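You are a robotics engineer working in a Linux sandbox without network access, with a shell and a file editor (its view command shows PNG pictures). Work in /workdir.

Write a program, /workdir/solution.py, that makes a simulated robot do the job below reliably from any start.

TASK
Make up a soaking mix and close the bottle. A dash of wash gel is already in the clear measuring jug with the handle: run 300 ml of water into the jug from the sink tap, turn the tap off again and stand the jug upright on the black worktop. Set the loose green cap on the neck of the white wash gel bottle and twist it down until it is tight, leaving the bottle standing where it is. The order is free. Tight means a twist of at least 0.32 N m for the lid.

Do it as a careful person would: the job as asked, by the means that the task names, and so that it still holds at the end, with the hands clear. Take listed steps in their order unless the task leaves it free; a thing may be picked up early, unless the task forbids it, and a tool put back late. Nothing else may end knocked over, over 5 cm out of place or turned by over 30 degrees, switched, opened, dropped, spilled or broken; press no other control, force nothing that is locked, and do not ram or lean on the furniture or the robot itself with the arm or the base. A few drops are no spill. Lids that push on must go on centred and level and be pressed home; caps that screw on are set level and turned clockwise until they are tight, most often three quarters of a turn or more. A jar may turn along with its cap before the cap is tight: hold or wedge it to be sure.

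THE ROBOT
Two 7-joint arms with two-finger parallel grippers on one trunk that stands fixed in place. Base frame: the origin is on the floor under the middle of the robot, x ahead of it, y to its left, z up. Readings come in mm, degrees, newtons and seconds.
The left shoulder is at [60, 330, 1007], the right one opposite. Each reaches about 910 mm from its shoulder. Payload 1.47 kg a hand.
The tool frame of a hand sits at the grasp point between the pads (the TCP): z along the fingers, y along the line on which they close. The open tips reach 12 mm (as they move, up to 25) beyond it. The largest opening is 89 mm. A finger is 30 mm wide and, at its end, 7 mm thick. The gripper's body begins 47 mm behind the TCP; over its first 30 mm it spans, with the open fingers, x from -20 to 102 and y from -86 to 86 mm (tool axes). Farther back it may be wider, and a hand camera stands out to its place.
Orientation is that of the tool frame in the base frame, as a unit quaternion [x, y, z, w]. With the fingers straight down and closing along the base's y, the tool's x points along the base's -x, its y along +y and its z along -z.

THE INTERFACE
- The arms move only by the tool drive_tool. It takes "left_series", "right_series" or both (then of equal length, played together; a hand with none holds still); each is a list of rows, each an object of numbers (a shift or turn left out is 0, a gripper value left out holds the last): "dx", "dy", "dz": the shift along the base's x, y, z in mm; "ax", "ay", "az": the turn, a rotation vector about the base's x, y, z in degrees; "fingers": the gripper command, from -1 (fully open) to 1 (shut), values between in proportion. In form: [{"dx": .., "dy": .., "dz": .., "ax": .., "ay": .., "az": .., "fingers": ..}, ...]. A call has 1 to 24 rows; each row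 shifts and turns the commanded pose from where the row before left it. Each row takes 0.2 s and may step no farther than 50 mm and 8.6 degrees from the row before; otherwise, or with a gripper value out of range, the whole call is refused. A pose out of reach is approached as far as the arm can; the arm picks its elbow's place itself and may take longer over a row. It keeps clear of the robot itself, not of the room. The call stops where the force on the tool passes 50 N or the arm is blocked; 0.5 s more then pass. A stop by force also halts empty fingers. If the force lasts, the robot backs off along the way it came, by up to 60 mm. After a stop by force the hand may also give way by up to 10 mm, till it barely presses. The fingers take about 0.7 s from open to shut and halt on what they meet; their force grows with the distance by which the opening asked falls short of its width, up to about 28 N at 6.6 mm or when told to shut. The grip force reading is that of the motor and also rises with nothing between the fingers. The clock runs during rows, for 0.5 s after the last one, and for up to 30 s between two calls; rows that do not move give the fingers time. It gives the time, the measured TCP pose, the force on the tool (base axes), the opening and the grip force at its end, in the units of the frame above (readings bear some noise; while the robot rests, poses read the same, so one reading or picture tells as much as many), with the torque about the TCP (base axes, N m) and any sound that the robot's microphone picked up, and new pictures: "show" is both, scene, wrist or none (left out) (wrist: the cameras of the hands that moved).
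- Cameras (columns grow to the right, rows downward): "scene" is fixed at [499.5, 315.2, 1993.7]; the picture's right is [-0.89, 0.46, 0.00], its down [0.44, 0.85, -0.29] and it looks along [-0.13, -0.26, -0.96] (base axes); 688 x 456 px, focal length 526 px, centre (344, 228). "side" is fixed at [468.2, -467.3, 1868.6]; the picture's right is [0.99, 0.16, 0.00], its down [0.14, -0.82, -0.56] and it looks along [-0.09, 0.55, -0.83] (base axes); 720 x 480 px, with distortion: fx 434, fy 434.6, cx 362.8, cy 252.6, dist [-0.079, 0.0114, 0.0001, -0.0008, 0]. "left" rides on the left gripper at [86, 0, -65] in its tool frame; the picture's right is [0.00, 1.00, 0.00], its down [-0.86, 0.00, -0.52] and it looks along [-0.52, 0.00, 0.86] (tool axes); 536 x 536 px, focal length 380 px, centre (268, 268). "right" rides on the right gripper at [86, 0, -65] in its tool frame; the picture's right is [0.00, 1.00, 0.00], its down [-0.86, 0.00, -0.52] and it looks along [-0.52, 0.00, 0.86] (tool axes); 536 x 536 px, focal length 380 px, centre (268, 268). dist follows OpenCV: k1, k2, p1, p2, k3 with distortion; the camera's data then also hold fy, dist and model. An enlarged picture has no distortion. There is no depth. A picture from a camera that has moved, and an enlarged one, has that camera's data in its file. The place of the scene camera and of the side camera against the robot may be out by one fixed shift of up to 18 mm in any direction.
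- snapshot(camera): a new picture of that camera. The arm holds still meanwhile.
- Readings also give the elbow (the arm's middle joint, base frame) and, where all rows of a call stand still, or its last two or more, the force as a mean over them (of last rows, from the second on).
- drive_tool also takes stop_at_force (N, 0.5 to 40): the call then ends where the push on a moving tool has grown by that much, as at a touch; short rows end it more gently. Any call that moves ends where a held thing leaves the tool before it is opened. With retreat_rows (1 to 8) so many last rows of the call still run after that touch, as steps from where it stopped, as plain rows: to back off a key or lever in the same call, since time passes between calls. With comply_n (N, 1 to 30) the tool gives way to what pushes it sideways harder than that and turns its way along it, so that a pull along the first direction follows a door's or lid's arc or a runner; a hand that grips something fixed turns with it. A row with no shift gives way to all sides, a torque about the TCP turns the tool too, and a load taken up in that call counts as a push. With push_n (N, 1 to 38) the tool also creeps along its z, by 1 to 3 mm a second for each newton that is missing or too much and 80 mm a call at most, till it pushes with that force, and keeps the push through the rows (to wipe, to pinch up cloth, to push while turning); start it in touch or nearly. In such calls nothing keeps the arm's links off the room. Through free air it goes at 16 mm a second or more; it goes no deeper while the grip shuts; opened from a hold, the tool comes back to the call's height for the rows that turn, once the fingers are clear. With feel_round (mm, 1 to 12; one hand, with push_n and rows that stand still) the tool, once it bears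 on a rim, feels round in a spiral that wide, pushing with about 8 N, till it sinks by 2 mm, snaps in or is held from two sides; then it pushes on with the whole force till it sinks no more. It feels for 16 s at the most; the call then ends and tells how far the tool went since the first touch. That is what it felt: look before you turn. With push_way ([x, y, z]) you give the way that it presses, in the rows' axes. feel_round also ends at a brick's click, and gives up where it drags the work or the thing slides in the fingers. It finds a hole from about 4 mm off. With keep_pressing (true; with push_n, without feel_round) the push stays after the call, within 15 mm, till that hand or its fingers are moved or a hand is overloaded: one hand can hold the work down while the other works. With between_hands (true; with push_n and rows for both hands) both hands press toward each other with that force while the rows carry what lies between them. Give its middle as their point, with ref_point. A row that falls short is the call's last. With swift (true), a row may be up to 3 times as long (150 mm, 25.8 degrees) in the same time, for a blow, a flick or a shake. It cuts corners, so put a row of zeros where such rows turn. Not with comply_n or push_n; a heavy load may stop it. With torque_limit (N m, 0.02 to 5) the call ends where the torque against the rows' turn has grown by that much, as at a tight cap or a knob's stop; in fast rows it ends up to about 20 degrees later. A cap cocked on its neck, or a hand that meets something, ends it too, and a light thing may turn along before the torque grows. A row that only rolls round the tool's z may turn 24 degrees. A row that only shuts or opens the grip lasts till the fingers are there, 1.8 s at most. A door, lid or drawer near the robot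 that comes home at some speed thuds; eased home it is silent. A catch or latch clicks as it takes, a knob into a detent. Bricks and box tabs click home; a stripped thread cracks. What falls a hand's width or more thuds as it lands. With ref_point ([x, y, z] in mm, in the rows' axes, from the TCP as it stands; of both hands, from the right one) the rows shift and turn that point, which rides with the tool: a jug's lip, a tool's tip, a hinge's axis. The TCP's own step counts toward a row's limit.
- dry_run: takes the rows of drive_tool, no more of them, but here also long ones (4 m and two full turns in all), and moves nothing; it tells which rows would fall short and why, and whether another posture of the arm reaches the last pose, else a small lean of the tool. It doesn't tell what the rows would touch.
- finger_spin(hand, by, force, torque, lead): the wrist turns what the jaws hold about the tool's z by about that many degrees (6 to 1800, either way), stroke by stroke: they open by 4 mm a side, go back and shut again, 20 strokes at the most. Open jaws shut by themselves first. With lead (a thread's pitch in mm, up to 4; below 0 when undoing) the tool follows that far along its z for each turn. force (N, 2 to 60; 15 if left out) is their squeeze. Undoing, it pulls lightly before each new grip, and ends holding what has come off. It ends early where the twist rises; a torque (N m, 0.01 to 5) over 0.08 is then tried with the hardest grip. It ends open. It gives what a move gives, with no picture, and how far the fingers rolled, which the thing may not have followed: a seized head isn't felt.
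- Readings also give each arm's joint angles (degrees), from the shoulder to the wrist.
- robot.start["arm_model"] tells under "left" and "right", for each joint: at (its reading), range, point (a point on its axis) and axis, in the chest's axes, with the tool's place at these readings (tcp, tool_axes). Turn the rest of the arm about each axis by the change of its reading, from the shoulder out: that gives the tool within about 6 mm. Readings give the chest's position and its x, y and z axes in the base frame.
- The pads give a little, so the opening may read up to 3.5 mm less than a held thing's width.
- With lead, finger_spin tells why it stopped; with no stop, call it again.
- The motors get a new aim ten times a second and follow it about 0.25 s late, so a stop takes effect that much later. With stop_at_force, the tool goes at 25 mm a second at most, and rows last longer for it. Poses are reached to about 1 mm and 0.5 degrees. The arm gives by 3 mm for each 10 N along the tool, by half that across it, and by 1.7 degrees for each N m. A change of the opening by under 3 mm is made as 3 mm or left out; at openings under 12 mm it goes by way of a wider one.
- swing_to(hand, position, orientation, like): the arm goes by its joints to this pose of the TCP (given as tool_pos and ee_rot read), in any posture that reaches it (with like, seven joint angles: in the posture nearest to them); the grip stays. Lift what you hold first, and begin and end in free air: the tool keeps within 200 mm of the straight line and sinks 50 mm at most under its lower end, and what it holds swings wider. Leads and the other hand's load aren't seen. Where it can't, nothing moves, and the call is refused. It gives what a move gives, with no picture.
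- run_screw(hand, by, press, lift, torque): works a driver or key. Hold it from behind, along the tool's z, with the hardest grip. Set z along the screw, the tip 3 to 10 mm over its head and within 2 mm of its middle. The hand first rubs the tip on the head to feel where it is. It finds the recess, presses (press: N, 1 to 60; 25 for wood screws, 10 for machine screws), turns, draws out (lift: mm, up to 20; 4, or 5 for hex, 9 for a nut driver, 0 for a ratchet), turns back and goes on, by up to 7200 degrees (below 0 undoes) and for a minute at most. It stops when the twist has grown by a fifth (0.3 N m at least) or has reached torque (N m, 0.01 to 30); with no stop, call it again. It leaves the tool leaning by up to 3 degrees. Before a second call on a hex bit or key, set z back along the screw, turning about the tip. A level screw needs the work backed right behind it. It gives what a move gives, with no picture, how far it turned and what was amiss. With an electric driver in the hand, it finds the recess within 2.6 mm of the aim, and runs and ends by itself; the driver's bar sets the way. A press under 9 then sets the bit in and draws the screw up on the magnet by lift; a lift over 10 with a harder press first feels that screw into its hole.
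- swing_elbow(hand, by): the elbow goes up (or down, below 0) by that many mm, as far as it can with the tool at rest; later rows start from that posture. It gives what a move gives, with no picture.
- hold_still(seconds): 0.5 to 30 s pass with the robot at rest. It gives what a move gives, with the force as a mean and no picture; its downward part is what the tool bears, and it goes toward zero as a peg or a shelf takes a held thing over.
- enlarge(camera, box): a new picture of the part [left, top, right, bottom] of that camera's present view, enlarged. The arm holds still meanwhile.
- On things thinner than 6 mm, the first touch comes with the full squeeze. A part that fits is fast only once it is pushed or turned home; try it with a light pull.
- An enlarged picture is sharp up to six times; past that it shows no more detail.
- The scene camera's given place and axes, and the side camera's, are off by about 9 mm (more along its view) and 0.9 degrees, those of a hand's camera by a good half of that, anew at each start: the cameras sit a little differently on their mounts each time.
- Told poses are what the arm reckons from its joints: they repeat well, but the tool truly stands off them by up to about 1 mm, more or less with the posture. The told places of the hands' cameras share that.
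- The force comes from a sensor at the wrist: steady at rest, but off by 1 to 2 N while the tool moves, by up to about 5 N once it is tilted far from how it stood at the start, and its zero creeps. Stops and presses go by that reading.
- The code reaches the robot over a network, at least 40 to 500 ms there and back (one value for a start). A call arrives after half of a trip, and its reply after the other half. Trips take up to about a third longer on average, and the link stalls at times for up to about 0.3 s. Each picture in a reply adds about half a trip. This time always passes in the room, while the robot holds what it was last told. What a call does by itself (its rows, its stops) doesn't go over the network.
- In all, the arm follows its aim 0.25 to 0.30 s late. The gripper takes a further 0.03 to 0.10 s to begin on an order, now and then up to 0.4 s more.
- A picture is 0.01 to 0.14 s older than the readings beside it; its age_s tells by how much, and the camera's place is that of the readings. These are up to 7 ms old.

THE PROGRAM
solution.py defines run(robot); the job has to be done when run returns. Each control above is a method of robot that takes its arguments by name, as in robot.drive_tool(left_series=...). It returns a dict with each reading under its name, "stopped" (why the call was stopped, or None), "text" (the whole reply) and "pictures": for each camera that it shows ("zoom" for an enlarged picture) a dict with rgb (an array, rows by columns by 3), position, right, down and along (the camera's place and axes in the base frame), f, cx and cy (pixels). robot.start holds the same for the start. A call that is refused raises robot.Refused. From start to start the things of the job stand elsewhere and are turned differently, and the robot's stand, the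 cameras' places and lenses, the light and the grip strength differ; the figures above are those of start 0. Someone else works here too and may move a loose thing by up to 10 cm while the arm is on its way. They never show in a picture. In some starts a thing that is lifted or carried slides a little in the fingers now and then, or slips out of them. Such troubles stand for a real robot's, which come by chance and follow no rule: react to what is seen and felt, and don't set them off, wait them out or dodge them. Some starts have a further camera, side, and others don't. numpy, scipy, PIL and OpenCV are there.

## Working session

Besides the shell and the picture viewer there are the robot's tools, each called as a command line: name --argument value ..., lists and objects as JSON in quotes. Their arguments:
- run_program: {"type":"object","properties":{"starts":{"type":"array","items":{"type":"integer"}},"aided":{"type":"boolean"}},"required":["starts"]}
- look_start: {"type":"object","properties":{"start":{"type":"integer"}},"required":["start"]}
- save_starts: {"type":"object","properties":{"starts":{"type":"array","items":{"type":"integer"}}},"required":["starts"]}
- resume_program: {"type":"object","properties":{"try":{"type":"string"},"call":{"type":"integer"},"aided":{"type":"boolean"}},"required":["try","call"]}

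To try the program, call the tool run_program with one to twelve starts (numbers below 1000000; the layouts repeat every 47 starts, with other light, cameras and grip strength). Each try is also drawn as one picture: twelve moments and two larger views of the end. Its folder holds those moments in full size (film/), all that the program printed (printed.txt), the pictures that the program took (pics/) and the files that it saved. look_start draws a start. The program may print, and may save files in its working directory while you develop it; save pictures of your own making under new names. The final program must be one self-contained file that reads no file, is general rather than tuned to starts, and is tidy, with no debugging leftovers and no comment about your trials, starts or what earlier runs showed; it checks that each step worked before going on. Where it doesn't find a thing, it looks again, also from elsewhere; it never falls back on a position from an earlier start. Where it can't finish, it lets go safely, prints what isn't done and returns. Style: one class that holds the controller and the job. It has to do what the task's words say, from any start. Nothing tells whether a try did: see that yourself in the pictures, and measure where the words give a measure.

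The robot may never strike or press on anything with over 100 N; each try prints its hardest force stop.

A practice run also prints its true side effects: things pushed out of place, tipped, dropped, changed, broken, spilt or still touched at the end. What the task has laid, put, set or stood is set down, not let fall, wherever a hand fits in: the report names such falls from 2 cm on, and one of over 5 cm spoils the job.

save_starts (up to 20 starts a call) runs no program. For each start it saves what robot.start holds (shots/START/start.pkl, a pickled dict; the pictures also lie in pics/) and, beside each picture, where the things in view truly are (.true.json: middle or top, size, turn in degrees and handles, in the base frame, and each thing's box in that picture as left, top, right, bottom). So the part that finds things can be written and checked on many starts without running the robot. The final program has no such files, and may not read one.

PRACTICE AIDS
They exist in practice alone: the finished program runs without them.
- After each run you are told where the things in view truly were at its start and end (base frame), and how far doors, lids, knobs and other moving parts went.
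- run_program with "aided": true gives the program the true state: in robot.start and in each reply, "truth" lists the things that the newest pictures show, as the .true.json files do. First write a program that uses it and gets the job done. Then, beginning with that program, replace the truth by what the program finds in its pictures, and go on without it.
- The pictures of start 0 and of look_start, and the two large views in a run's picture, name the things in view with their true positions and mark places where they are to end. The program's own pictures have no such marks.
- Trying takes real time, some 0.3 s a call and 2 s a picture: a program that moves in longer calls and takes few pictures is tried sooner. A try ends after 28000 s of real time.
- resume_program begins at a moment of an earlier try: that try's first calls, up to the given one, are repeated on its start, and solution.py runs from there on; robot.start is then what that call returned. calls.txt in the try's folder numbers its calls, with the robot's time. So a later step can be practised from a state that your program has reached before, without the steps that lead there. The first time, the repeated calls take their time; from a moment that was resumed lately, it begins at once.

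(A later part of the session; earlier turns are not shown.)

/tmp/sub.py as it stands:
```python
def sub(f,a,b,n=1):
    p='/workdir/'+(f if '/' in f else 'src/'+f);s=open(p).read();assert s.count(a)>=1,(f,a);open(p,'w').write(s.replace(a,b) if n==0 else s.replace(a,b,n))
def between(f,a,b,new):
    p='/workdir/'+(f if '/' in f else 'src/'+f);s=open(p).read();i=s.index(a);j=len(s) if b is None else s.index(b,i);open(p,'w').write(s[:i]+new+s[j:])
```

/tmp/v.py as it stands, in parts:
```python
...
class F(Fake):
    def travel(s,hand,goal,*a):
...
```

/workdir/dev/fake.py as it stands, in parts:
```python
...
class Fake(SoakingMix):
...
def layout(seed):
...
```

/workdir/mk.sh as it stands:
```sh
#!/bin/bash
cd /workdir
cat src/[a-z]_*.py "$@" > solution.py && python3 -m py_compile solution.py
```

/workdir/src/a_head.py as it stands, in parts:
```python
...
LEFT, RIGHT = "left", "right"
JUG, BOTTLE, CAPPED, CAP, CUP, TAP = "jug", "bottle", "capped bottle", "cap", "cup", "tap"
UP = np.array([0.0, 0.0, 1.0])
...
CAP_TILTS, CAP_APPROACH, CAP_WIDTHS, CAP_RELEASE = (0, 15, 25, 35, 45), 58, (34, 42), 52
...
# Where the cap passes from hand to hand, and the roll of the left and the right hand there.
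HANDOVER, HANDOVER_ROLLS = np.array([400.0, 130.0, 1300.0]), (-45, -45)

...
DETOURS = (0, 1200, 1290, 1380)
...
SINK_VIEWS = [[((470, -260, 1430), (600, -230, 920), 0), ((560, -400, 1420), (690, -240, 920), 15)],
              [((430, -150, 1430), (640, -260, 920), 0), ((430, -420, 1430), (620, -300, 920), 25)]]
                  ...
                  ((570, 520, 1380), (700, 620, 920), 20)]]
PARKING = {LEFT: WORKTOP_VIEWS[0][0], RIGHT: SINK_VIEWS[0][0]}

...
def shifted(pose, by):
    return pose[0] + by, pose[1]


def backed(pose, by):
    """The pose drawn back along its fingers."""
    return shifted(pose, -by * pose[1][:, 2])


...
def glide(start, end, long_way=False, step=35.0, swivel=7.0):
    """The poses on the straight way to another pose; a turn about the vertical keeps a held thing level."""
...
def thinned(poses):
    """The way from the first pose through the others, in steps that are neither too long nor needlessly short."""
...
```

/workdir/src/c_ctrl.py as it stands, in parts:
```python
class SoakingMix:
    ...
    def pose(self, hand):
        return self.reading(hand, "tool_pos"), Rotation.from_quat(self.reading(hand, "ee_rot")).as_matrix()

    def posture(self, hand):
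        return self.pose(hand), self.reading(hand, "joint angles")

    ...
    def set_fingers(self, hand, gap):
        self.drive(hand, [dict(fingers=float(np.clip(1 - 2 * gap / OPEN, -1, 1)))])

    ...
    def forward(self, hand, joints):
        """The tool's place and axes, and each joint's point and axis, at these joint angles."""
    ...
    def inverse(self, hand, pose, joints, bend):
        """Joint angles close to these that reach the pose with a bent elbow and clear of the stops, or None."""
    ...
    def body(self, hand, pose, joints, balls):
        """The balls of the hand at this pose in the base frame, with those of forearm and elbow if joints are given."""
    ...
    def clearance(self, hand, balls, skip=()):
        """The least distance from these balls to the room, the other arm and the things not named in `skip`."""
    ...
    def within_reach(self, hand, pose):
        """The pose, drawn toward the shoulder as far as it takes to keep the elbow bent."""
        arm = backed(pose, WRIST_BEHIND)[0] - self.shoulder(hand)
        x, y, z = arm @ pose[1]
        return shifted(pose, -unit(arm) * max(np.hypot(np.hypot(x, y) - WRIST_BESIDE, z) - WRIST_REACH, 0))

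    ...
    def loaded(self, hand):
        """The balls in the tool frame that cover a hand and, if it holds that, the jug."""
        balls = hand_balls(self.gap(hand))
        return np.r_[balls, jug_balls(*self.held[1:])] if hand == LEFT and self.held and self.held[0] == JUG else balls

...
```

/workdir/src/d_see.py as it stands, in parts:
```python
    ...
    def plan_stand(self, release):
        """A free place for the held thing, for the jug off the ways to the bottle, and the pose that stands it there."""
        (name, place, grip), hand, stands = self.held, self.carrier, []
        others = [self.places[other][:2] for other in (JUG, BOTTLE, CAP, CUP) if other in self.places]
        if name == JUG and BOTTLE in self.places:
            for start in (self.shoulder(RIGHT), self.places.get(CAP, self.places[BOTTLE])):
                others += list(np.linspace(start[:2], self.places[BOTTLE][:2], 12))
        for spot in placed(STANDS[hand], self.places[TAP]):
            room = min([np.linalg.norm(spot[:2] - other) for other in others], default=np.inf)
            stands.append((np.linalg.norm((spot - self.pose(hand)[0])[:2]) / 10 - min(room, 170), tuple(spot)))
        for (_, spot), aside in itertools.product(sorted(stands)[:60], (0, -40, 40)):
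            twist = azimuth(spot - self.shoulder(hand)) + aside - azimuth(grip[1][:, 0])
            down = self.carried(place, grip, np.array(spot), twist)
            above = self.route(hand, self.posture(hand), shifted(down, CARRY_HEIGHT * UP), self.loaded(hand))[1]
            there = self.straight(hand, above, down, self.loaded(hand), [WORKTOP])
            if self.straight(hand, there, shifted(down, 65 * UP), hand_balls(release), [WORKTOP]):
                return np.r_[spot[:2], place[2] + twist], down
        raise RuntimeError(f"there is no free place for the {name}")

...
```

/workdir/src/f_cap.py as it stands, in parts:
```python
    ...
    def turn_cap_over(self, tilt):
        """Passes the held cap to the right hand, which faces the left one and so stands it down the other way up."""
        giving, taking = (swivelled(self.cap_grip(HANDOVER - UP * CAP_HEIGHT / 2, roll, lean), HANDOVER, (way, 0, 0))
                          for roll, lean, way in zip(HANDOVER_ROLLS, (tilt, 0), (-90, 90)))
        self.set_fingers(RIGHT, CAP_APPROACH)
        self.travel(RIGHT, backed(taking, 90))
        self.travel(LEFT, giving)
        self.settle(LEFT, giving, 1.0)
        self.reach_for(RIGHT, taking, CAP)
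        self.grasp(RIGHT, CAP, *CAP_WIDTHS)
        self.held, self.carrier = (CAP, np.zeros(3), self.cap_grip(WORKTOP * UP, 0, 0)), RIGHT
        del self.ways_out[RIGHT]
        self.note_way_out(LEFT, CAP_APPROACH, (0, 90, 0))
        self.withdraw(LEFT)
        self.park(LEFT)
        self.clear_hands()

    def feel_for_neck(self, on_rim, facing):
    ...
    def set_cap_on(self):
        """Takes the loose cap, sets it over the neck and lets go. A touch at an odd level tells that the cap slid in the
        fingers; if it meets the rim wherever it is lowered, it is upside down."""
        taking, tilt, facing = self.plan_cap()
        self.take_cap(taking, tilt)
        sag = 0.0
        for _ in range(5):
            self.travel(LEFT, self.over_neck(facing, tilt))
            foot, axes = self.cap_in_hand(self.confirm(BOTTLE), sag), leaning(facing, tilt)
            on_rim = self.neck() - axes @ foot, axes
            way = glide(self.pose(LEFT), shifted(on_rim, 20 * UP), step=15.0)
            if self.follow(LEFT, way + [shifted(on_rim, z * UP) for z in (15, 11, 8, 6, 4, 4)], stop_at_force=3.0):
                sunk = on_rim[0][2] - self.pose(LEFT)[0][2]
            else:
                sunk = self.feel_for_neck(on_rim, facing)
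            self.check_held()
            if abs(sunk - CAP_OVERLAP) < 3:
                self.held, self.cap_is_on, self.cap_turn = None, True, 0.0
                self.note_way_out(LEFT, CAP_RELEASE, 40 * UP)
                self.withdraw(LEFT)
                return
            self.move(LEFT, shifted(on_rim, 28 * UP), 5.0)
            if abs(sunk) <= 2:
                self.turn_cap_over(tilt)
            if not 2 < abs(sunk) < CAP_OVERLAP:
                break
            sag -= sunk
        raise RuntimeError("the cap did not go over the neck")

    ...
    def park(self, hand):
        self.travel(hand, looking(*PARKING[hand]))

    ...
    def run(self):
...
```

```bash
cd /workdir && python3 - <<'E'
exec(open('/tmp/sub.py').read())
sub('src/f_cap.py','''        self.set_fingers(RIGHT, CAP_APPROACH)
        self.travel(RIGHT, backed(taking, 90))''','''        self.park(LEFT)
        self.set_fingers(RIGHT, CAP_APPROACH)
        self.travel(RIGHT, backed(taking, 90))''')
sub('src/a_head.py','RIGHT: SINK_VIEWS[0][0]}','RIGHT: ((470, -210, 1430), (600, -210, 920), 0)}')
E
time FLIP="(400,80,1300),(-45,-45)" OMP_NUM_THREADS=1 timeout 570 python3 dev/fake.py 0 90
```

```text
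[('jug t40', 90), ('flipped', 83), ('held', 55), ('cap t0', 51), ('turn t0 s100', 50), ('cap t15', 31), ('palm t12 s84', 18), ('cap t25', 16), ('turn t15 s100', 13), ('turn t25 s70', 9), ('palm t22 s49', 5), ('turn t25 s45', 4), ('turn t15 s70', 4), ('cap t35', 4), ('cap t45', 3), ('palm t12 s49', 3), ('turn t25 s100', 3), ('palm t22 s84', 3), ('palm t32 s84', 2), ('turn t15 s45', 1), ('turn t35 s70', 1), ('turn t45 s45', 1)]
dist [ 813.3  966.5 1553.6 1804. ] cpu [ 2.75  9.02 13.1 ]
10 {'tap': [840, -176], 'cap': [620, 400], 'jug': [498, 163, -22], 'bot': [631, 261], 'cup': [799, 154]} ['jug t40', 'cap t15'] ['close_bottle: the right hand finds no free way', 'close_bottle: no grip on the cap takes it to the bottle', 'clear_hands: the right hand finds no free way', 'Not done: the cap'] 1519 2.7
18 {'tap': [840, -226], 'cap': [620, 350], 'jug': [625, 44, -67], 'bot': [688, 444], 'cup': [883, 321]} ['jug t40', 'cap t15', 'turn t25 s100', 'palm t22 s84 R997'] ['close_bottle: the left hand finds no free way'] 857 5.3
21 {'tap': [740, -176], 'cap': [520, 400], 'jug': [415, 230, -113], 'bot': [583, 315], 'cup': [672, 224]} ['jug t40', 'cap t0', 'turn t0 s100', 'held'] ['close_bottle: the right hand finds no free way'] 1657 2.7
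41 {'tap': [790, -176], 'cap': [570, 400], 'jug': [771, 259, -159], 'bot': [648, 168], 'cup': [632, 276]} ['jug t40', 'cap t15'] ['close_bottle: the right hand finds no free way', 'close_bottle: no grip on the cap takes it to the bottle', 'clear_hands: the right hand finds no free way', 'Not done: the cap'] 1609 4.0
50 {'tap': [840, -176], 'cap': [620, 400], 'jug': [765, 181, 170], 'bot': [513, 380], 'cup': [611, 268]} ['jug t40', 'cap t0'] ['close_bottle: the right hand finds no free way', 'close_bottle: no grip on the cap takes it to the bottle', 'clear_hands: the right hand finds no free way', 'Not done: the cap'] 1084 2.1
51 {'tap': [790, -176], 'cap': [570, 400], 'jug': [510, 121, -100], 'bot': [655, 193], 'cup': [806, 314]} ['jug t40', 'cap t15'] ['close_bottle: the right hand finds no free way', 'close_bottle: the left hand finds no free way', 'clear_hands: the right hand finds no free way', 'Not done: the cap'] 831 2.3
88 {'tap': [790, -276], 'cap': [570, 300], 'jug': [497, 156, 18], 'bot': [718, 136], 'cup': [647, 255]} ['jug t40', 'cap t35', 'turn t25 s45', 'held'] ['close_bottle: the left hand finds no free way'] 1013 12.9
real	3m16.764s
user	6m21.729s
sys	0m0.370s
```

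```bash
cd /workdir && cat > /tmp/dbg.py <<'E'
import os,sys,traceback
sys.argv=['x']
__name__='dbg'
exec(open('/workdir/dev/fake.py').read())
class D(Fake):
    def travel(s,hand,goal,detours=DETOURS):
        try:
            super().travel(hand,goal,detours)
            print(hand,sys._getframe(1).f_code.co_name,np.rint(goal[0]),'q',np.rint(s.posture(hand)[1]),'elbow',np.rint(s.forward(hand,s.posture(hand)[1])[2][3]),'room %.0f'%s.clearance(hand,s.body(hand,*s.posture(hand),s.loaded(hand)),[CAP,JUG,BOTTLE]))
        except RuntimeError as e:
            print('FAIL',hand,sys._getframe(1).f_code.co_name,sys._getframe(2).f_code.co_name,np.rint(goal[0]),'from',np.rint(s.pose(hand)[0]),np.rint(s.posture(hand)[1]));raise
for seed in eval(os.environ['SEEDS']):
    print('----',seed);s=D(layout(seed),seed%20);s.run()
E
SEEDS="[10,21]" FLIP="(400,80,1300),(-45,-45)" OMP_NUM_THREADS=1 python3 /tmp/dbg.py | grep -v "^left"
```

```text
---- 10
right find_sink [ 456. -254. 1323.] q [  7. -37.   4. 110.  -4.  61.  13.] elbow [ -73. -342. 1273.] room 163
right find_sink [ 547. -377. 1315.] q [ 22. -23. -29. 101.  19.  58. -22.] elbow [ 1.000e+00 -3.820e+02  1.294e+03] room 163
right fill_jug [ 736. -288. 1038.] q [ 20.  29. -40.  93.  89.  73. -35.] elbow [ 238. -302. 1244.] room 42
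right park [ 456. -210. 1323.] q [ 36. -33.  -5. 107. -26.  67.  32.] elbow [ -32. -402. 1281.] room 44
right turn_cap_over [ 400.  -28. 1300.] q [ 52. -31. -28. 126.  80.  61.  36.] elbow [  12. -432. 1282.] room 14
right set_down [460.  74. 978.] q [ 74.  22. -35.  91.  13.  71.  -8.] elbow [ 130. -194. 1262.] room 34
FAIL right park clear_hands [ 456. -210. 1323.] from [460.  74. 997.] [ 74.  22. -35.  88.  13.  74.  -8.]
close_bottle: the right hand finds no free way
close_bottle: no grip on the cap takes it to the bottle
FAIL right park clear_hands [ 456. -210. 1323.] from [460.  74. 997.] [ 74.  22. -35.  88.  13.  74.  -8.]
clear_hands: the right hand finds no free way
FAIL right park clear_hands [ 456. -210. 1323.] from [460.  74. 997.] [ 74.  22. -35.  88.  13.  74.  -8.]
clear_hands: the right hand finds no free way
Water in the jug: 300 ml. Twist on the cap: 0.00 N m.
Not done: the cap
---- 21
right find_sink [ 456. -254. 1323.] q [ 11. -37.   2. 110.  -7.  61.  15.] elbow [ -70. -353. 1274.] room 163
right find_sink [ 547. -377. 1315.] q [ 27. -25. -32. 101.  16.  58. -20.] elbow [  -0. -392. 1292.] room 163
right fill_jug [ 636. -288. 1038.] q [ 42.  11. -59. 116.  84.  68. -42.] elbow [ 152. -308. 1289.] room 42
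right park [ 456. -210. 1323.] q [ 41. -34.  -8. 107. -29.  68.  34.] elbow [ -25. -414. 1280.] room 35
FAIL right turn_cap_over turn_cap_over [ 400.  -28. 1300.] from [ 456. -210. 1323.] [ 41. -34.  -8. 107. -29.  68.  34.]
close_bottle: the right hand finds no free way
right hold_bottle [ 526.  258. 1032.] q [  30.   30.   27.   99. -166.   39.  156.] elbow [ 209. -217. 1238.] room 49
right park [ 456. -210. 1323.] q [ 35. -33.  -5. 107. -26.  67.  32.] elbow [ -33. -401. 1281.] room 45
Water in the jug: 300 ml. Twist on the cap: 0.50 N m.
```

```bash
cd /workdir && python3 - <<'E'
exec(open('/tmp/sub.py').read())
sub('src/a_head.py','RIGHT: ((470, -210, 1430), (600, -210, 920), 0)}','RIGHT: ((550, -230, 1430), (720, -230, 920), 0)}')
E
SEEDS="[10,21,41,50,51]" FLIP="(470,80,1310),(-45,-45)" OMP_NUM_THREADS=1 python3 /tmp/dbg.py | grep -v "^left"
```

```text
---- 10
right find_sink [ 456. -254. 1323.] q [  7. -37.   4. 110.  -4.  61.  13.] elbow [ -73. -342. 1273.] room 163
right find_sink [ 547. -377. 1315.] q [ 22. -23. -29. 101.  19.  58. -22.] elbow [ 1.000e+00 -3.820e+02  1.294e+03] room 163
right fill_jug [ 736. -288. 1038.] q [ 20.  29. -40.  93.  89.  73. -35.] elbow [ 238. -302. 1244.] room 42
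right park [ 544. -230. 1322.] q [ 40. -24. -17. 103. -29.  55.  29.] elbow [  13. -389. 1295.] room 53
right turn_cap_over [ 470.  -28. 1310.] q [ 65. -19. -45. 112.  80.  66.  36.] elbow [  68. -401. 1296.] room 41
right set_down [460.  74. 978.] q [ 93.  32. -63.  90.  29.  76. -19.] elbow [  98. -151. 1242.] room 34
right park [ 544. -230. 1322.] q [ 137.   33. -142.  103.   25.   54.   -6.] elbow [ -11. -221. 1275.] room 133
close_bottle: the cap did not go over the neck
right hold_bottle [ 551.  273. 1032.] q [  97.   99. -107.   62.   26.   47.   76.] elbow [ 73. -34. 975.] room 49
right park [ 544. -230. 1322.] q [ 137.   33. -142.  103.   25.   54.   -6.] elbow [ -11. -220. 1275.] room 142
Water in the jug: 300 ml. Twist on the cap: 0.50 N m.
---- 21
right find_sink [ 456. -254. 1323.] q [ 11. -37.   2. 110.  -7.  61.  15.] elbow [ -70. -353. 1274.] room 163
right find_sink [ 547. -377. 1315.] q [ 27. -25. -32. 101.  16.  58. -20.] elbow [  -0. -392. 1292.] room 163
right fill_jug [ 636. -288. 1038.] q [ 42.  11. -59. 116.  84.  68. -42.] elbow [ 152. -308. 1289.] room 42
right park [ 544. -230. 1322.] q [ 31. -23. -11. 103. -24.  54.  26.] elbow [   6. -374. 1297.] room 66
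right turn_cap_over [ 470.  -28. 1310.] q [ 51. -16. -35. 112.  84.  71.  35.] elbow [  60. -378. 1301.] room 61
right set_down [480.  74. 978.] q [ 78.  28. -45.  86.  20.  74. -12.] elbow [ 131. -171. 1248.] room 34
right park [ 544. -230. 1322.] q [ 71. -31. -34. 101. -47.  64.  40.] elbow [  51. -445. 1281.] room 11
close_bottle: the cap did not go over the neck
right hold_bottle [ 520.  264. 1032.] q [  70.   29.  -17.   97. -152.   36.  166.] elbow [ 139. -160. 1239.] room 49
right park [ 544. -230. 1322.] q [ 56. -27. -27. 102. -38.  59.  34.] elbow [  30. -418. 1290.] room 30
Water in the jug: 300 ml. Twist on the cap: 0.50 N m.
---- 41
right find_sink [ 456. -254. 1323.] q [ 11. -37.   2. 110.  -7.  61.  15.] elbow [ -70. -353. 1274.] room 163
right find_sink [ 547. -377. 1315.] q [ 27. -25. -32. 101.  16.  58. -20.] elbow [  -0. -392. 1292.] room 163
right fill_jug [ 686. -288. 1038.] q [ 32.  22. -51. 105.  89.  73. -39.] elbow [ 200. -292. 1267.] room 42
right park [ 544. -230. 1322.] q [ 39. -24. -16. 103. -28.  55.  28.] elbow [  12. -387. 1295.] room 55
right turn_cap_over [ 470.  -28. 1310.] q [ 62. -18. -43. 112.  81.  67.  36.] elbow [  66. -396. 1297.] room 46
right set_down [490.  74. 978.] q [ 86.  37. -61.  83.  32.  79. -19.] elbow [ 119. -137. 1226.] room 34
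right park [ 544. -230. 1322.] q [ 137.   33. -142.  103.   25.   54.   -6.] elbow [ -10. -220. 1274.] room 95
close_bottle: the cap did not go over the neck
right hold_bottle [ 588.  127. 1039.] q [ 78.  37. -42. 117.   6. -48.  21.] elbow [ 139. -133. 1216.] room 24
right park [ 544. -230. 1322.] q [ 124.   40. -138.  102.   38.   59.  -14.] elbow [   2. -180. 1257.] room 95
Water in the jug: 300 ml. Twist on the cap: 0.50 N m.
---- 50
right find_sink [ 456. -254. 1323.] q [  7. -37.   4. 110.  -4.  61.  13.] elbow [ -73. -342. 1273.] room 163
right find_sink [ 547. -377. 1315.] q [ 22. -23. -29. 101.  19.  58. -22.] elbow [ 1.000e+00 -3.820e+02  1.294e+03] room 163
right fill_jug [ 736. -288. 1038.] q [ 20.  29. -40.  93.  89.  73. -35.] elbow [ 238. -302. 1244.] room 42
right park [ 544. -230. 1322.] q [ 40. -24. -17. 103. -29.  55.  29.] elbow [  13. -389. 1295.] room 53
right turn_cap_over [ 470.  -28. 1310.] q [ 65. -19. -45. 112.  80.  66.  36.] elbow [  68. -401. 1296.] room 41
right set_down [460.  74. 978.] q [ 93.  32. -63.  90.  29.  76. -19.] elbow [  98. -151. 1242.] room 34
right park [ 544. -230. 1322.] q [ 137.   33. -142.  103.   25.   54.   -6.] elbow [ -11. -221. 1275.] room 133
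close_bottle: the cap did not go over the neck
right hold_bottle [ 450.  329. 1032.] q [104.  63. -54.  93.  41. -34.  16.] elbow [  35.  -52. 1111.] room 43
right park [ 544. -230. 1322.] q [ 134.   34. -141.  103.   28.   55.   -8.] elbow [  -9. -213. 1272.] room 142
Water in the jug: 300 ml. Twist on the cap: 0.50 N m.
---- 51
right find_sink [ 456. -254. 1323.] q [ 15. -36.  -0. 110. -10.  62.  18.] elbow [ -67. -365. 1274.] room 163
right find_sink [ 547. -377. 1315.] q [ 32. -26. -35. 101.  12.  57. -18.] elbow [  -0. -404. 1289.] room 163
right fill_jug [ 686. -288. 1038.] q [ 37.  25. -60. 105.  92.  77. -39.] elbow [ 206. -275. 1261.] room 42
right park [ 544. -230. 1322.] q [ 43. -24. -18. 103. -30.  56.  30.] elbow [  16. -393. 1294.] room 50
right turn_cap_over [ 470.  -28. 1310.] q [ 69. -20. -47. 112.  79.  65.  36.] elbow [  71. -408. 1294.] room 35
right set_down [530.  74. 978.] q [ 80.  49. -69.  71.  45.  87. -23.] elbow [ 147. -109. 1186.] room 34
right park [ 544. -230. 1322.] q [ 121.   41. -137.  102.   41.   61.  -16.] elbow [   6. -170. 1252.] room 95
close_bottle: the cap did not go over the neck
right park [ 544. -230. 1322.] q [ 121.   41. -137.  102.   41.   61.  -16.] elbow [   6. -170. 1252.] room 95
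Water in the jug: 300 ml. Twist on the cap: 0.50 N m.
```

```bash
cd /workdir && ls runs | tail -20; ls runs/031_start66; head -c 900 runs/031_start66/calls.txt; echo; grep -E "^ *[0-9.]+ r " runs/031_start66/log.txt | sed -e 's/F \[.*q \[/q [/' | cut -c1-140 | head -60
```

```text
028_start48
028_start49
028_start50
028_start53
028_start54
028_start57
028_start62
028_start63
028_start64
028_start66
029_start48
029_start50
029_start55
029_start59
030_start50
030_start52
030_start55
030_start60
031_start66
032_start66
calls.txt
film
film.png
log.json
log.txt
pics
printed.txt
solution.py
1 0.8 s drive_tool
2 1.9 s hold_still
3 2.0 s snapshot
4 7.6 s drive_tool
5 8.8 s drive_tool
6 9.9 s hold_still
7 10.0 s snapshot
8 11.7 s drive_tool
9 12.8 s hold_still
10 13.0 s snapshot
11 14.1 s drive_tool
12 15.2 s hold_still
13 15.3 s snapshot
14 20.8 s drive_tool
15 22.0 s drive_tool
16 23.1 s hold_still
17 23.3 s snapshot
18 25.7 s drive_tool
19 26.9 s hold_still
20 27.0 s snapshot
21 30.2 s drive_tool
22 31.3 s hold_still
23 31.4 s snapshot
24 33.9 s drive_tool
25 35.0 s hold_still
26 35.1 s snapshot
27 36.9 s drive_tool
28 40.1 s drive_tool
29 43.7 s drive_tool
30 46.0 s drive_tool
31 48.3 s drive_tool
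32 49.5 s hold_still
33 49.6 s snapshot
34 53.1 s drive_tool
35 54.3 s drive_tool
36 55.6 s drive_tool
37 56.7 s hold_still
38 56.8 s snapshot
39 58.9 s drive_tool
40 60.0 s hold_still
41 60.1 s snapshot
42 62.5 s drive_tool
43 63.6 s hold_still
44 63.7 s snapshot
45 65.5 s drive
 216.5 r n=1  {'fingers': -1.0} [546.1, -378.0, 1316.1] q [24, -24, -30, 101, 17, 58, -21]  
 219.4 r n=5   [456.1, -254.6, 1323.4] q [8, -37, 4, 111, -5, 61, 14]  
 222.4 r n=5   [546.7, -376.7, 1315.2] q [24, -24, -30, 101, 18, 58, -21]  
 327.5 r n=1  {'fingers': -0.3063063063063063} [546.2, -377.1, 1315.0] q [23, -24, -30, 101, 17, 58, -21]  
 331.3 r n=16   [389.0, -77.9, 1301.3] q [35, -33, -22, 128, 81, 73, 37]  
 339.8 r n=18 {'stop_at_force': 6.0}  [389.6, 12.3, 1298.9] q [39, -26, -13, 125, 89, 62, 34]  
 340.6 r n=1   [389.7, 12.0, 1298.8] q [39, -26, -13, 125, 89, 62, 34]  
 341.5 r n=1   [389.6, 12.0, 1300.0] q [39, -26, -13, 125, 89, 62, 35]  
 343.2 r n=1  {'fingers': 1.0} [389.7, 11.9, 1300.1] q [39, -26, -13, 125, 89, 62, 35]  
 354.3 r n=19   [357.4, 12.2, 978.8] q [52, -3, -3, 119, 0, 65, 0]  
 359.0 r n=24 {'stop_at_force': 3.0}  [357.9, 11.9, 944.3] q [52, -2, -3, 123, 0, 59, 0]  STOP stopped in row 20 (right hand): the force on 
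 360.0 r n=1  {'fingers': -0.33783783783783794} [357.9, 11.9, 944.3] q [52, -2, -3, 123, 0, 59, 0]  
 361.6 r n=5   [357.2, 11.4, 1009.7] q [52, -5, -2, 115, 0, 70, 0]  
 366.9 r n=19   [547.4, -376.0, 1315.4] q [35, -27, -36, 101, 10, 57, -16]  
 429.4 r n=1  {'fingers': -1.0} [547.8, -377.5, 1315.2] q [35, -27, -37, 101, 10, 57, -16]  
 434.2 r n=19   [480.6, 65.3, 1046.7] q [132, -83, -83, 136, 19, -4, -100]  STOP stopped in row 19 (right hand): the arm was blocked (forear
 438.6 r n=19   [548.1, -377.6, 1315.7] q [34, -26, -36, 101, 11, 57, -16]  
 547.1 r n=1   [546.9, -378.2, 1315.3] q [33, -27, -36, 101, 11, 57, -16]  
```

```bash
cd /workdir && cat > /tmp/fitik.py <<'E'
import os,sys,re,glob,pickle
sys.argv=['x'];__name__='dbg'
exec(open('/workdir/dev/fake.py').read())
s=Fake(layout(0),0)
data=[]
for f in sorted(glob.glob('/workdir/runs/0[23]*/log.txt')):
    if int(f.split('/')[-2][:3])<24: continue
    last={};pend={}
    for l in open(f):
        m=re.match(r'\s*([\d.]+) ([lr]) n=(\d+) (.*)q (\[[^]]*\])(.*)',l)
        if not m: continue
        h=LEFT if m[2]=='l' else RIGHT;n=int(m[3]);q=np.array(eval(m[5]),float)
        if 'STOP' in m[6]: last[h]=q;pend[h]=0;continue
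        if n==24: pend[h]=pend.get(h,0)+24;continue
        n+=pend.get(h,0);pend[h]=0
        if h in last and n>=4 and np.abs(q-last[h]).max()>20:
            a,b=s.forward(h,last[h])[:2],s.forward(h,q)[:2]
            cands=[]
            for lw,H in itertools.product((False,True),DETOURS):
                st,en=[shifted(p,UP*max(H-p[0][2],0)) for p in (a,b)]
                poses=glide(st,en,lw)
                if H: poses=thinned([a]+[s.within_reach(h,p) for p in glide(a,st)+poses+glide(en,b)]+[b])
                if abs(len(poses)-n)<=0: cands.append(poses)
            if cands: data.append((f.split('/')[-2],m[1],h,last[h],q,cands[0]))
        last[h]=q
print(len(data));pickle.dump(data,open('/tmp/ikdata.pkl','wb'))
print(s.arms[LEFT]['limits'],s.arms[RIGHT]['limits'])
errs=[]
for r,t,h,q0,q1,poses in data:
    q=q0
    for p in poses:
        q=s.inverse(h,p,q,20)
        if q is None: break
    if q is None: print('none',r,t);continue
    e=np.linalg.norm(s.forward(h,q)[2][3]-s.forward(h,q1)[2][3]);errs.append((e,np.abs(q-q1).max()))
    if e>50: print(r,t,h,q0,q1,np.rint(q),round(e))
print(np.percentile(errs,[50,75,90,97,100],axis=0))
E
OMP_NUM_THREADS=1 python3 /tmp/fitik.py | tail -50
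```

```text
none 025_start0 9.4
none 025_start0 22.8
none 025_start2 11.2
none 025_start3 11.7
none 025_start3 29.0
none 026_start10 404.6
none 026_start12 10.7
026_start12 241.8 right [ -2. -20. -12. 100.  31.  62. -30.] [  45.   43.   -1.   73.  149.   30. -152.] [  28.   46.   25.   70.  146.   23. -167.] 51
none 026_start13 9.3
none 026_start4 9.6
none 026_start4 24.4
none 026_start5 10.6
none 026_start6 9.1
none 026_start9 23.2
none 027_start0 8.9
none 027_start4 9.6
none 027_start9 23.1
none 028_start4 9.2
none 028_start4 23.1
none 028_start47 9.6
none 028_start48 9.2
none 028_start49 8.6
none 028_start49 21.5
none 028_start50 10.1
none 028_start50 26.4
none 028_start53 9.1
none 028_start54 8.8
none 028_start54 21.8
none 028_start57 8.6
none 028_start57 21.2
none 028_start62 8.6
none 028_start63 9.3
none 028_start66 8.8
none 028_start66 22.0
none 029_start48 9.2
none 029_start50 10.1
none 029_start50 26.1
none 029_start55 8.6
none 029_start59 8.8
none 029_start59 21.9
none 030_start50 10.1
none 030_start50 26.2
none 030_start52 9.0
none 030_start55 8.6
none 030_start60 9.2
[[ 1.44297498  0.85531424]
 [ 2.86759624  1.81701294]
 [ 6.95407303  3.79603045]
 [20.65393047 12.09831556]
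 [50.71511015 52.53489434]]
```

```bash
cd /workdir && sed -i 's/np.array(\[400.0, 130.0, 1300.0\])/np.array([470.0, 80.0, 1310.0])/' src/a_head.py && time FLIP="(470,80,1310),(-45,-45)" OMP_NUM_THREADS=1 timeout 570 python3 dev/fake.py 0 160
```

```text
[('jug t40', 160), ('flipped', 153), ('cap t0', 98), ('turn t0 s100', 96), ('held', 94), ('cap t15', 47), ('palm t12 s84', 39), ('cap t25', 29), ('turn t15 s100', 22), ('turn t25 s70', 15), ('cap t35', 9), ('palm t22 s84', 8), ('turn t25 s45', 6), ('turn t15 s70', 6), ('palm t22 s49', 5), ('cap t45', 5), ('palm t12 s49', 4), ('turn t25 s100', 4), ('turn t35 s70', 4), ('palm t32 s84', 3), ('palm t32 s49', 3), ('turn t45 s45', 2), ('palm t42 s49', 1), ('turn t15 s45', 1), ('turn t35 s45', 1)]
dist [ 810.7  963.5 1520.  1975. ] cpu [ 4.5  11.61 28.4 ]
17 {'tap': [840, -176], 'cap': [620, 400], 'jug': [776, 141, 177], 'bot': [628, 202], 'cup': [807, 296]} ['jug t40', 'cap t15'] ['close_bottle: there is no free place for the cap', 'clear_hands: there is no free place for the cap', 'Not done: the cap'] 1704 28.4
67 {'tap': [840, -226], 'cap': [620, 350], 'jug': [475, 206, -100], 'bot': [434, 405], 'cup': [872, 326]} ['jug t40', 'cap t0', 'turn t0 s100', 'palm t12 s84 R825'] ['close_bottle: the left hand finds no free way'] 1022 8.2
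88 {'tap': [790, -276], 'cap': [570, 300], 'jug': [497, 156, 18], 'bot': [718, 136], 'cup': [647, 255]} ['jug t40', 'cap t35', 'turn t25 s45', 'held'] ['close_bottle: the left hand finds no free way'] 1013 14.4
94 {'tap': [740, -276], 'cap': [520, 300], 'jug': [648, 117, -164], 'bot': [445, 113], 'cup': [676, 255]} ['jug t40', 'cap t0', 'turn t0 s100', 'held'] ['close_bottle: the left hand finds no free way'] 1036 1.7
110 {'tap': [790, -176], 'cap': [570, 400], 'jug': [762, 136, -101], 'bot': [398, 460], 'cup': [648, 233]} ['jug t40', 'cap t0'] ['close_bottle: there is no free place for the cap', 'clear_hands: there is no free place for the cap', 'Not done: the cap'] 1014 19.7
124 {'tap': [840, -176], 'cap': [620, 400], 'jug': [613, 141, -61], 'bot': [486, 529], 'cup': [675, 310]} ['jug t40', 'cap t0'] ['close_bottle: there is no free place for the cap', 'clear_hands: there is no free place for the cap', 'Not done: the cap'] 797 27.6
146 {'tap': [840, -176], 'cap': [620, 400], 'jug': [588, 156, -58], 'bot': [747, 168], 'cup': [627, 312]} ['jug t40', 'cap t35', 'turn t35 s70', 'palm t32 s49 R849'] ['close_bottle: the left hand finds no free way'] 808 17.3
real	7m53.985s
user	15m26.698s
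sys	0m0.678s
```

```bash
cd /workdir && time OMP_NUM_THREADS=1 timeout 570 python3 dev/fake.py 0 200; awk 'length>120{print FILENAME": "FNR}' src/*.py; python3 -m pyflakes --version 2>&1 | head -1
```

```text
[('jug t40', 200), ('held', 125), ('turn t0 s100', 122), ('cap t0', 99), ('cap t15', 49), ('palm t12 s84', 46), ('cap t25', 36), ('turn t15 s100', 26), ('turn t25 s70', 18), ('cap t35', 11), ('turn t25 s45', 9), ('palm t22 s84', 9), ('turn t15 s70', 8), ('turn t35 s70', 8), ('palm t32 s84', 7), ('palm t22 s49', 6), ('turn t25 s100', 6), ('cap t45', 5), ('palm t12 s49', 3), ('palm t32 s49', 3), ('turn t45 s45', 2), ('turn t15 s45', 1), ('palm t42 s49', 1)]
dist [ 819.5  977.  1501.9 1975. ] cpu [ 2.95  9.12 19.6 ]
src/d_see.py: 135
src/f_cap.py: 89
python3.13: No module named pyflakes
real	7m9.492s
user	14m3.922s
sys	0m0.737s
```

```bash
cd /workdir && python3 - <<'E'
exec(open('/tmp/sub.py').read())
sub('src/d_see.py','"""A free place for the held thing, for the jug off the ways to the bottle, and the pose that stands it there."""','"""A free place for the held thing (for the jug, off the ways to the bottle) and the pose that has it there."""')
sub('src/f_cap.py','''"""Takes the loose cap, sets it over the neck and lets go. A touch at an odd level tells that the cap slid in the
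        fingers; if it meets''','''"""Takes the loose cap, sets it over the neck and lets go. A touch at an odd level tells that the cap slid in
        the fingers; if it meets''')
E
awk 'length>120{print FILENAME": "FNR}' src/*.py; ./mk.sh dev/log.py; cp -r src old/v4
```

```text
(no output)
```

run_program --starts '[94,95,96,97,98,99,100,101,102,103,104,105]'

```text
start 94: the program ran to its end; ended at 286 s after 168 calls; force stops 0; side effects: none; picture: runs/033_start94/film.png
truly, at the start (base frame, mm): measuring jug middle [523.0, 69.0, 985.0], turned 83.0 degrees; wash gel bottle middle [402.0, 340.0, 1019.0], turned 64.0 degrees
truly, at the end (base frame, mm): measuring jug middle [713.0, 153.0, 985.0], turned 119.0 degrees; wash gel bottle middle [402.0, 340.0, 1019.0], turned 64.0 degrees; lid middle [402.0, 340.0, 1114.0], turned 5.0 degrees; sink tap middle [724.0, -283.0, 997.0], turned to -0.0 degrees (shut 0.0, open 50.0); laundry soap bar middle [755.0, -385.0, 969.0], turned -95.0 degrees; navy iron cord middle [729.0, 54.0, 1609.0]; dosing cup middle [563.0, 200.0, 955.0], turned -90.0 degrees
truly, parts that move: sink tap turns from 0 (shut) to 50 (open) degrees: -0 at the start, -0 to 0.6 on the way, -0 at the end
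Water in the jug: 303 ml. Twist on the cap: 0.57 N m.

start 95: the program ran to its end; ended at 260 s after 158 calls; force stops 0; side effects: none; picture: runs/033_start95/film.png
truly, at the start (base frame, mm): measuring jug middle [577.0, 69.0, 985.0], turned -10.0 degrees; wash gel bottle middle [588.0, 476.0, 1019.0], turned 172.0 degrees; lid middle [570.0, 350.0, 928.0], turned -90.0 degrees
truly, at the end (base frame, mm): measuring jug middle [600.0, 142.0, 985.0], turned 18.0 degrees; black worktop top [630.0, 650.0, 920.0], turned -90.0 degrees; wash gel bottle middle [585.0, 483.0, 1019.0], turned 158.0 degrees; lid middle [585.0, 483.0, 1114.0], turned -4.0 degrees; sink tap middle [774.0, -283.0, 997.0], turned to -0.0 degrees (shut 0.0, open 50.0)
truly, parts that move: sink tap turns from 0 (shut) to 50 (open) degrees: -0 at the start, -0 to 0.5 on the way, -0 at the end
Water in the jug: 299 ml. Twist on the cap: 0.42 N m.

start 96: the program ran to its end; ended at 282 s after 174 calls; force stops 0; side effects: none; picture: runs/033_start96/film.png
truly, at the start (base frame, mm): measuring jug middle [519.0, 112.0, 985.0], turned -168.0 degrees; wash gel bottle middle [578.0, 263.0, 1019.0], turned 19.0 degrees
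truly, at the end (base frame, mm): measuring jug middle [634.0, 138.0, 985.0], turned 163.0 degrees; wash gel bottle middle [577.0, 261.0, 1019.0], turned 20.0 degrees; lid middle [577.0, 261.0, 1114.0], turned 42.0 degrees; sink tap middle [774.0, -283.0, 997.0], turned to -0.0 degrees (shut 0.0, open 50.0)
truly, parts that move: sink tap turns from 0 (shut) to 50 (open) degrees: -0 at the start, -0 to -0 on the way, -0 at the end
Water in the jug: 299 ml. Twist on the cap: 0.52 N m.

start 97: the program ran to its end; ended at 326 s after 168 calls; force stops 0; side effects: none; picture: runs/033_start97/film.png
truly, at the start (base frame, mm): measuring jug middle [508.0, 118.0, 985.0], turned 59.0 degrees; black worktop top [580.0, 700.0, 920.0], turned -90.0 degrees; wash gel bottle middle [625.0, 461.0, 1019.0], turned 72.0 degrees; sink tap middle [724.0, -233.0, 997.0], turned to -0.0 degrees (shut 0.0, open 50.0)
truly, at the end (base frame, mm): measuring jug middle [641.0, 202.0, 985.0], turned 91.0 degrees; black worktop top [580.0, 700.0, 920.0], turned -90.0 degrees; wash gel bottle middle [626.0, 462.0, 1019.0], turned 58.0 degrees; lid middle [626.0, 462.0, 1114.0], turned 18.0 degrees; sink tap middle [724.0, -233.0, 997.0], turned to -0.0 degrees (shut 0.0, open 50.0); laundry soap bar middle [755.0, -335.0, 969.0], turned -95.0 degrees; navy iron plug middle [700.0, 260.0, 1606.0], turned -20.0 degrees
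truly, parts that move: sink tap turns from 0 (shut) to 50 (open) degrees: -0 at the start, -0 to 0.1 on the way, -0 at the end
Water in the jug: 303 ml. Twist on the cap: 0.39 N m.

start 98: the program ran to its end; ended at 319 s after 172 calls; force stops 0; side effects: none; picture: runs/033_start98/film.png
truly, at the start (base frame, mm): measuring jug middle [579.0, 36.0, 985.0], turned 37.0 degrees; black worktop top [680.0, 600.0, 920.0], turned -90.0 degrees; wash gel bottle middle [508.0, 296.0, 1019.0], turned -175.0 degrees; lid middle [620.0, 300.0, 928.0], turned -90.0 degrees
truly, at the end (base frame, mm): measuring jug middle [596.0, 101.0, 985.0], turned 60.0 degrees; black worktop top [680.0, 600.0, 920.0], turned -90.0 degrees; wash gel bottle middle [508.0, 296.0, 1019.0], turned -176.0 degrees; lid middle [508.0, 296.0, 1114.0], turned 37.0 degrees; sink tap middle [824.0, -333.0, 997.0], turned to -0.0 degrees (shut 0.0, open 50.0)
truly, parts that move: sink tap turns from 0 (shut) to 50 (open) degrees: -0 at the start, -0 to 0.2 on the way, -0 at the end
Water in the jug: 298 ml. Twist on the cap: 0.51 N m.

start 99: the program ran to its end; ended at 286 s after 176 calls; force stops 0; side effects: none; picture: runs/033_start99/film.png
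truly, at the start (base frame, mm): measuring jug middle [494.0, 7.0, 985.0], turned -65.0 degrees; wash gel bottle middle [520.0, 167.0, 1019.0], turned -59.0 degrees; dosing cup middle [621.0, 150.0, 955.0], turned -90.0 degrees; lid middle [570.0, 300.0, 928.0], turned -90.0 degrees
truly, at the end (base frame, mm): measuring jug middle [787.0, 76.0, 985.0], turned -19.0 degrees; wash gel bottle middle [517.0, 169.0, 1019.0], turned -60.0 degrees; lid middle [517.0, 169.0, 1114.0], turned -5.0 degrees; sink tap middle [774.0, -333.0, 997.0], turned to -0.0 degrees (shut 0.0, open 50.0); navy iron cord middle [779.0, 4.0, 1609.0]
truly, parts that move: sink tap turns from 0 (shut) to 50 (open) degrees: -0 at the start, -0 to 0.1 on the way, -0 at the end
Water in the jug: 302 ml. Twist on the cap: 0.43 N m.

start 100: the program ran to its end; ended at 326 s after 168 calls; force stops 0; side effects: none; picture: runs/033_start100/film.png
truly, at the start (base frame, mm): measuring jug middle [610.0, 103.0, 985.0], turned -96.0 degrees; wash gel bottle middle [699.0, 413.0, 1019.0], turned 37.0 degrees; tumble dryer power key middle [354.0, 223.0, 808.0], slid to -0.0 (shut 0.0, open 3.0); lid middle [570.0, 400.0, 928.0], turned -90.0 degrees
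truly, at the end (base frame, mm): measuring jug middle [473.0, 555.0, 985.0], turned 30.0 degrees; wash gel bottle middle [701.0, 417.0, 1019.0], turned 23.0 degrees; lid middle [701.0, 417.0, 1114.0], turned 27.0 degrees; sink tap middle [774.0, -233.0, 997.0], turned to -0.0 degrees (shut 0.0, open 50.0)
truly, parts that move: tumble dryer power key slides from 0 (shut) to 3 (open) mm: -0 at the start, -0 to -0 on the way, -0 at the end; sink tap turns from 0 (shut) to 50 (open) degrees: -0 at the start, -0 to 0.2 on the way, -0 at the end
Water in the jug: 298 ml. Twist on the cap: 0.44 N m.

start 101: the program ran to its end; ended at 322 s after 171 calls; force stops 0; side effects: none; picture: runs/033_start101/film.png
truly, at the start (base frame, mm): measuring jug middle [353.0, 121.0, 985.0], turned 87.0 degrees; wash gel bottle middle [435.0, 445.0, 1019.0], turned -15.0 degrees; lid middle [520.0, 300.0, 928.0], turned -90.0 degrees
truly, at the end (base frame, mm): measuring jug middle [479.0, 100.0, 985.0], turned 108.0 degrees; wash gel bottle middle [435.0, 445.0, 1019.0], turned -15.0 degrees; lid middle [435.0, 445.0, 1114.0], turned 31.0 degrees; sink tap middle [724.0, -333.0, 997.0], turned to -0.0 degrees (shut 0.0, open 50.0); navy iron cord middle [729.0, 4.0, 1609.0]
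truly, parts that move: sink tap turns from 0 (shut) to 50 (open) degrees: -0 at the start, -0 to -0 on the way, -0 at the end
Water in the jug: 302 ml. Twist on the cap: 0.47 N m.

start 102: the program ran to its end; ended at 342 s after 197 calls; force stops 0; side effects: none; picture: runs/033_start102/film.png
truly, at the start (base frame, mm): measuring jug middle [448.0, 74.0, 985.0], turned 98.0 degrees; black worktop top [630.0, 650.0, 920.0], turned -90.0 degrees; wash gel bottle middle [580.0, 55.0, 1019.0], turned -131.0 degrees; lid middle [570.0, 350.0, 928.0], turned -90.0 degrees; tumble dryer power key middle [354.0, 173.0, 808.0], slid to -0.0 (shut 0.0, open 3.0); dosing cup middle [686.0, 200.0, 955.0], turned -90.0 degrees
truly, at the end (base frame, mm): measuring jug middle [772.0, 390.0, 985.0], turned 91.0 degrees; black worktop top [630.0, 650.0, 920.0], turned -90.0 degrees; wash gel bottle middle [581.0, 57.0, 1019.0], turned -132.0 degrees; lid middle [581.0, 57.0, 1114.0], turned -22.0 degrees; sink tap middle [774.0, -283.0, 997.0], turned to -0.0 degrees (shut 0.0, open 50.0)
truly, parts that move: tumble dryer power key slides from 0 (shut) to 3 (open) mm: -0 at the start, -0 to -0 on the way, -0 at the end; sink tap turns from 0 (shut) to 50 (open) degrees: -0 at the start, -0 to -0 on the way, -0 at the end; tumble dryer programme dial turns from -144 (shut) to 144 (open) degrees: 0 at the start, 0 to 0 on the way, 0 at the end
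Water in the jug: 298 ml. Twist on the cap: 0.44 N m.

start 103: the program ran to its end; ended at 450 s after 229 calls; force stops 0; side effects: none; picture: runs/033_start103/film.png
truly, at the start (base frame, mm): measuring jug middle [595.0, 75.0, 985.0], turned -20.0 degrees; wash gel bottle middle [445.0, 351.0, 1019.0], turned -108.0 degrees; tumble dryer power key middle [354.0, 223.0, 808.0], slid to -0.0 (shut 0.0, open 3.0); lid middle [570.0, 400.0, 928.0], turned -90.0 degrees
truly, at the end (base frame, mm): measuring jug middle [553.0, 188.0, 985.0], turned 11.0 degrees; wash gel bottle middle [452.0, 350.0, 1019.0], turned -109.0 degrees; lid middle [452.0, 350.0, 1114.0], turned -4.0 degrees; sink tap middle [774.0, -233.0, 997.0], turned to -0.0 degrees (shut 0.0, open 50.0)
truly, parts that move: tumble dryer power key slides from 0 (shut) to 3 (open) mm: -0 at the start, -0 to -0 on the way, -0 at the end; sink tap turns from 0 (shut) to 50 (open) degrees: -0 at the start, -0 to -0 on the way, -0 at the end; tumble dryer buzzer key slides from 0 (shut) to 3 (open) mm: -0 at the start, -0 to -0 on the way, -0 at the end; tumble dryer time key slides from 0 (shut) to 3 (open) mm: -0 at the start, -0 to -0 on the way, -0 at the end; tumble dryer level key slides from 0 (shut) to 3 (open) mm: -0 at the start, -0 to -0 on the way, -0 at the end; tumble dryer delay key slides from 0 (shut) to 3 (open) mm: -0 at the start, -0 to -0 on the way, -0 at the end; tumble dryer programme dial turns from -144 (shut) to 144 (open) degrees: 0 at the start, 0 to 0 on the way, 0 at the end
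close_bottle: the cap did not go over the neck
close_bottle: the cap is no longer where it was seen
Water in the jug: 301 ml. Twist on the cap: 0.52 N m.

start 104: the program ran to its end; ended at 357 s after 174 calls; force stops 0; side effects: none; picture: runs/033_start104/film.png
truly, at the start (base frame, mm): measuring jug middle [573.0, 5.0, 985.0], turned 120.0 degrees; black worktop top [630.0, 600.0, 920.0], turned -90.0 degrees; wash gel bottle middle [546.0, 389.0, 1019.0], turned 57.0 degrees
truly, at the end (base frame, mm): measuring jug middle [515.0, 94.0, 985.0], turned 146.0 degrees; black worktop top [630.0, 600.0, 920.0], turned -90.0 degrees; wash gel bottle middle [546.0, 388.0, 1019.0], turned 57.0 degrees; lid middle [546.0, 388.0, 1114.0], turned -148.0 degrees; sink tap middle [774.0, -333.0, 997.0], turned to -0.0 degrees (shut 0.0, open 50.0); navy iron cord middle [779.0, 4.0, 1609.0]
truly, parts that move: sink tap turns from 0 (shut) to 50 (open) degrees: -0 at the start, -0 to 0.1 on the way, -0 at the end
Water in the jug: 298 ml. Twist on the cap: 0.52 N m.

start 105: the program ran to its end; ended at 288 s after 164 calls; force stops 0; side effects: none; picture: runs/033_start105/film.png
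truly, at the start (base frame, mm): measuring jug middle [636.0, 11.0, 985.0], turned 146.0 degrees; black worktop top [580.0, 600.0, 920.0], turned -90.0 degrees; wash gel bottle middle [333.0, 4.0, 1019.0], turned 65.0 degrees; lid middle [520.0, 300.0, 928.0], turned -90.0 degrees; dosing cup middle [614.0, 150.0, 955.0], turned -90.0 degrees
truly, at the end (base frame, mm): measuring jug middle [704.0, 286.0, 985.0], turned 173.0 degrees; black worktop top [580.0, 600.0, 920.0], turned -90.0 degrees; wash gel bottle middle [332.0, 5.0, 1019.0], turned 51.0 degrees; lid middle [332.0, 5.0, 1114.0], turned -19.0 degrees; sink tap middle [724.0, -333.0, 997.0], turned to -0.0 degrees (shut 0.0, open 50.0)
truly, parts that move: sink tap turns from 0 (shut) to 50 (open) degrees: -0 at the start, -0 to -0 on the way, -0 at the end
Water in the jug: 297 ml. Twist on the cap: 0.38 N m.
```

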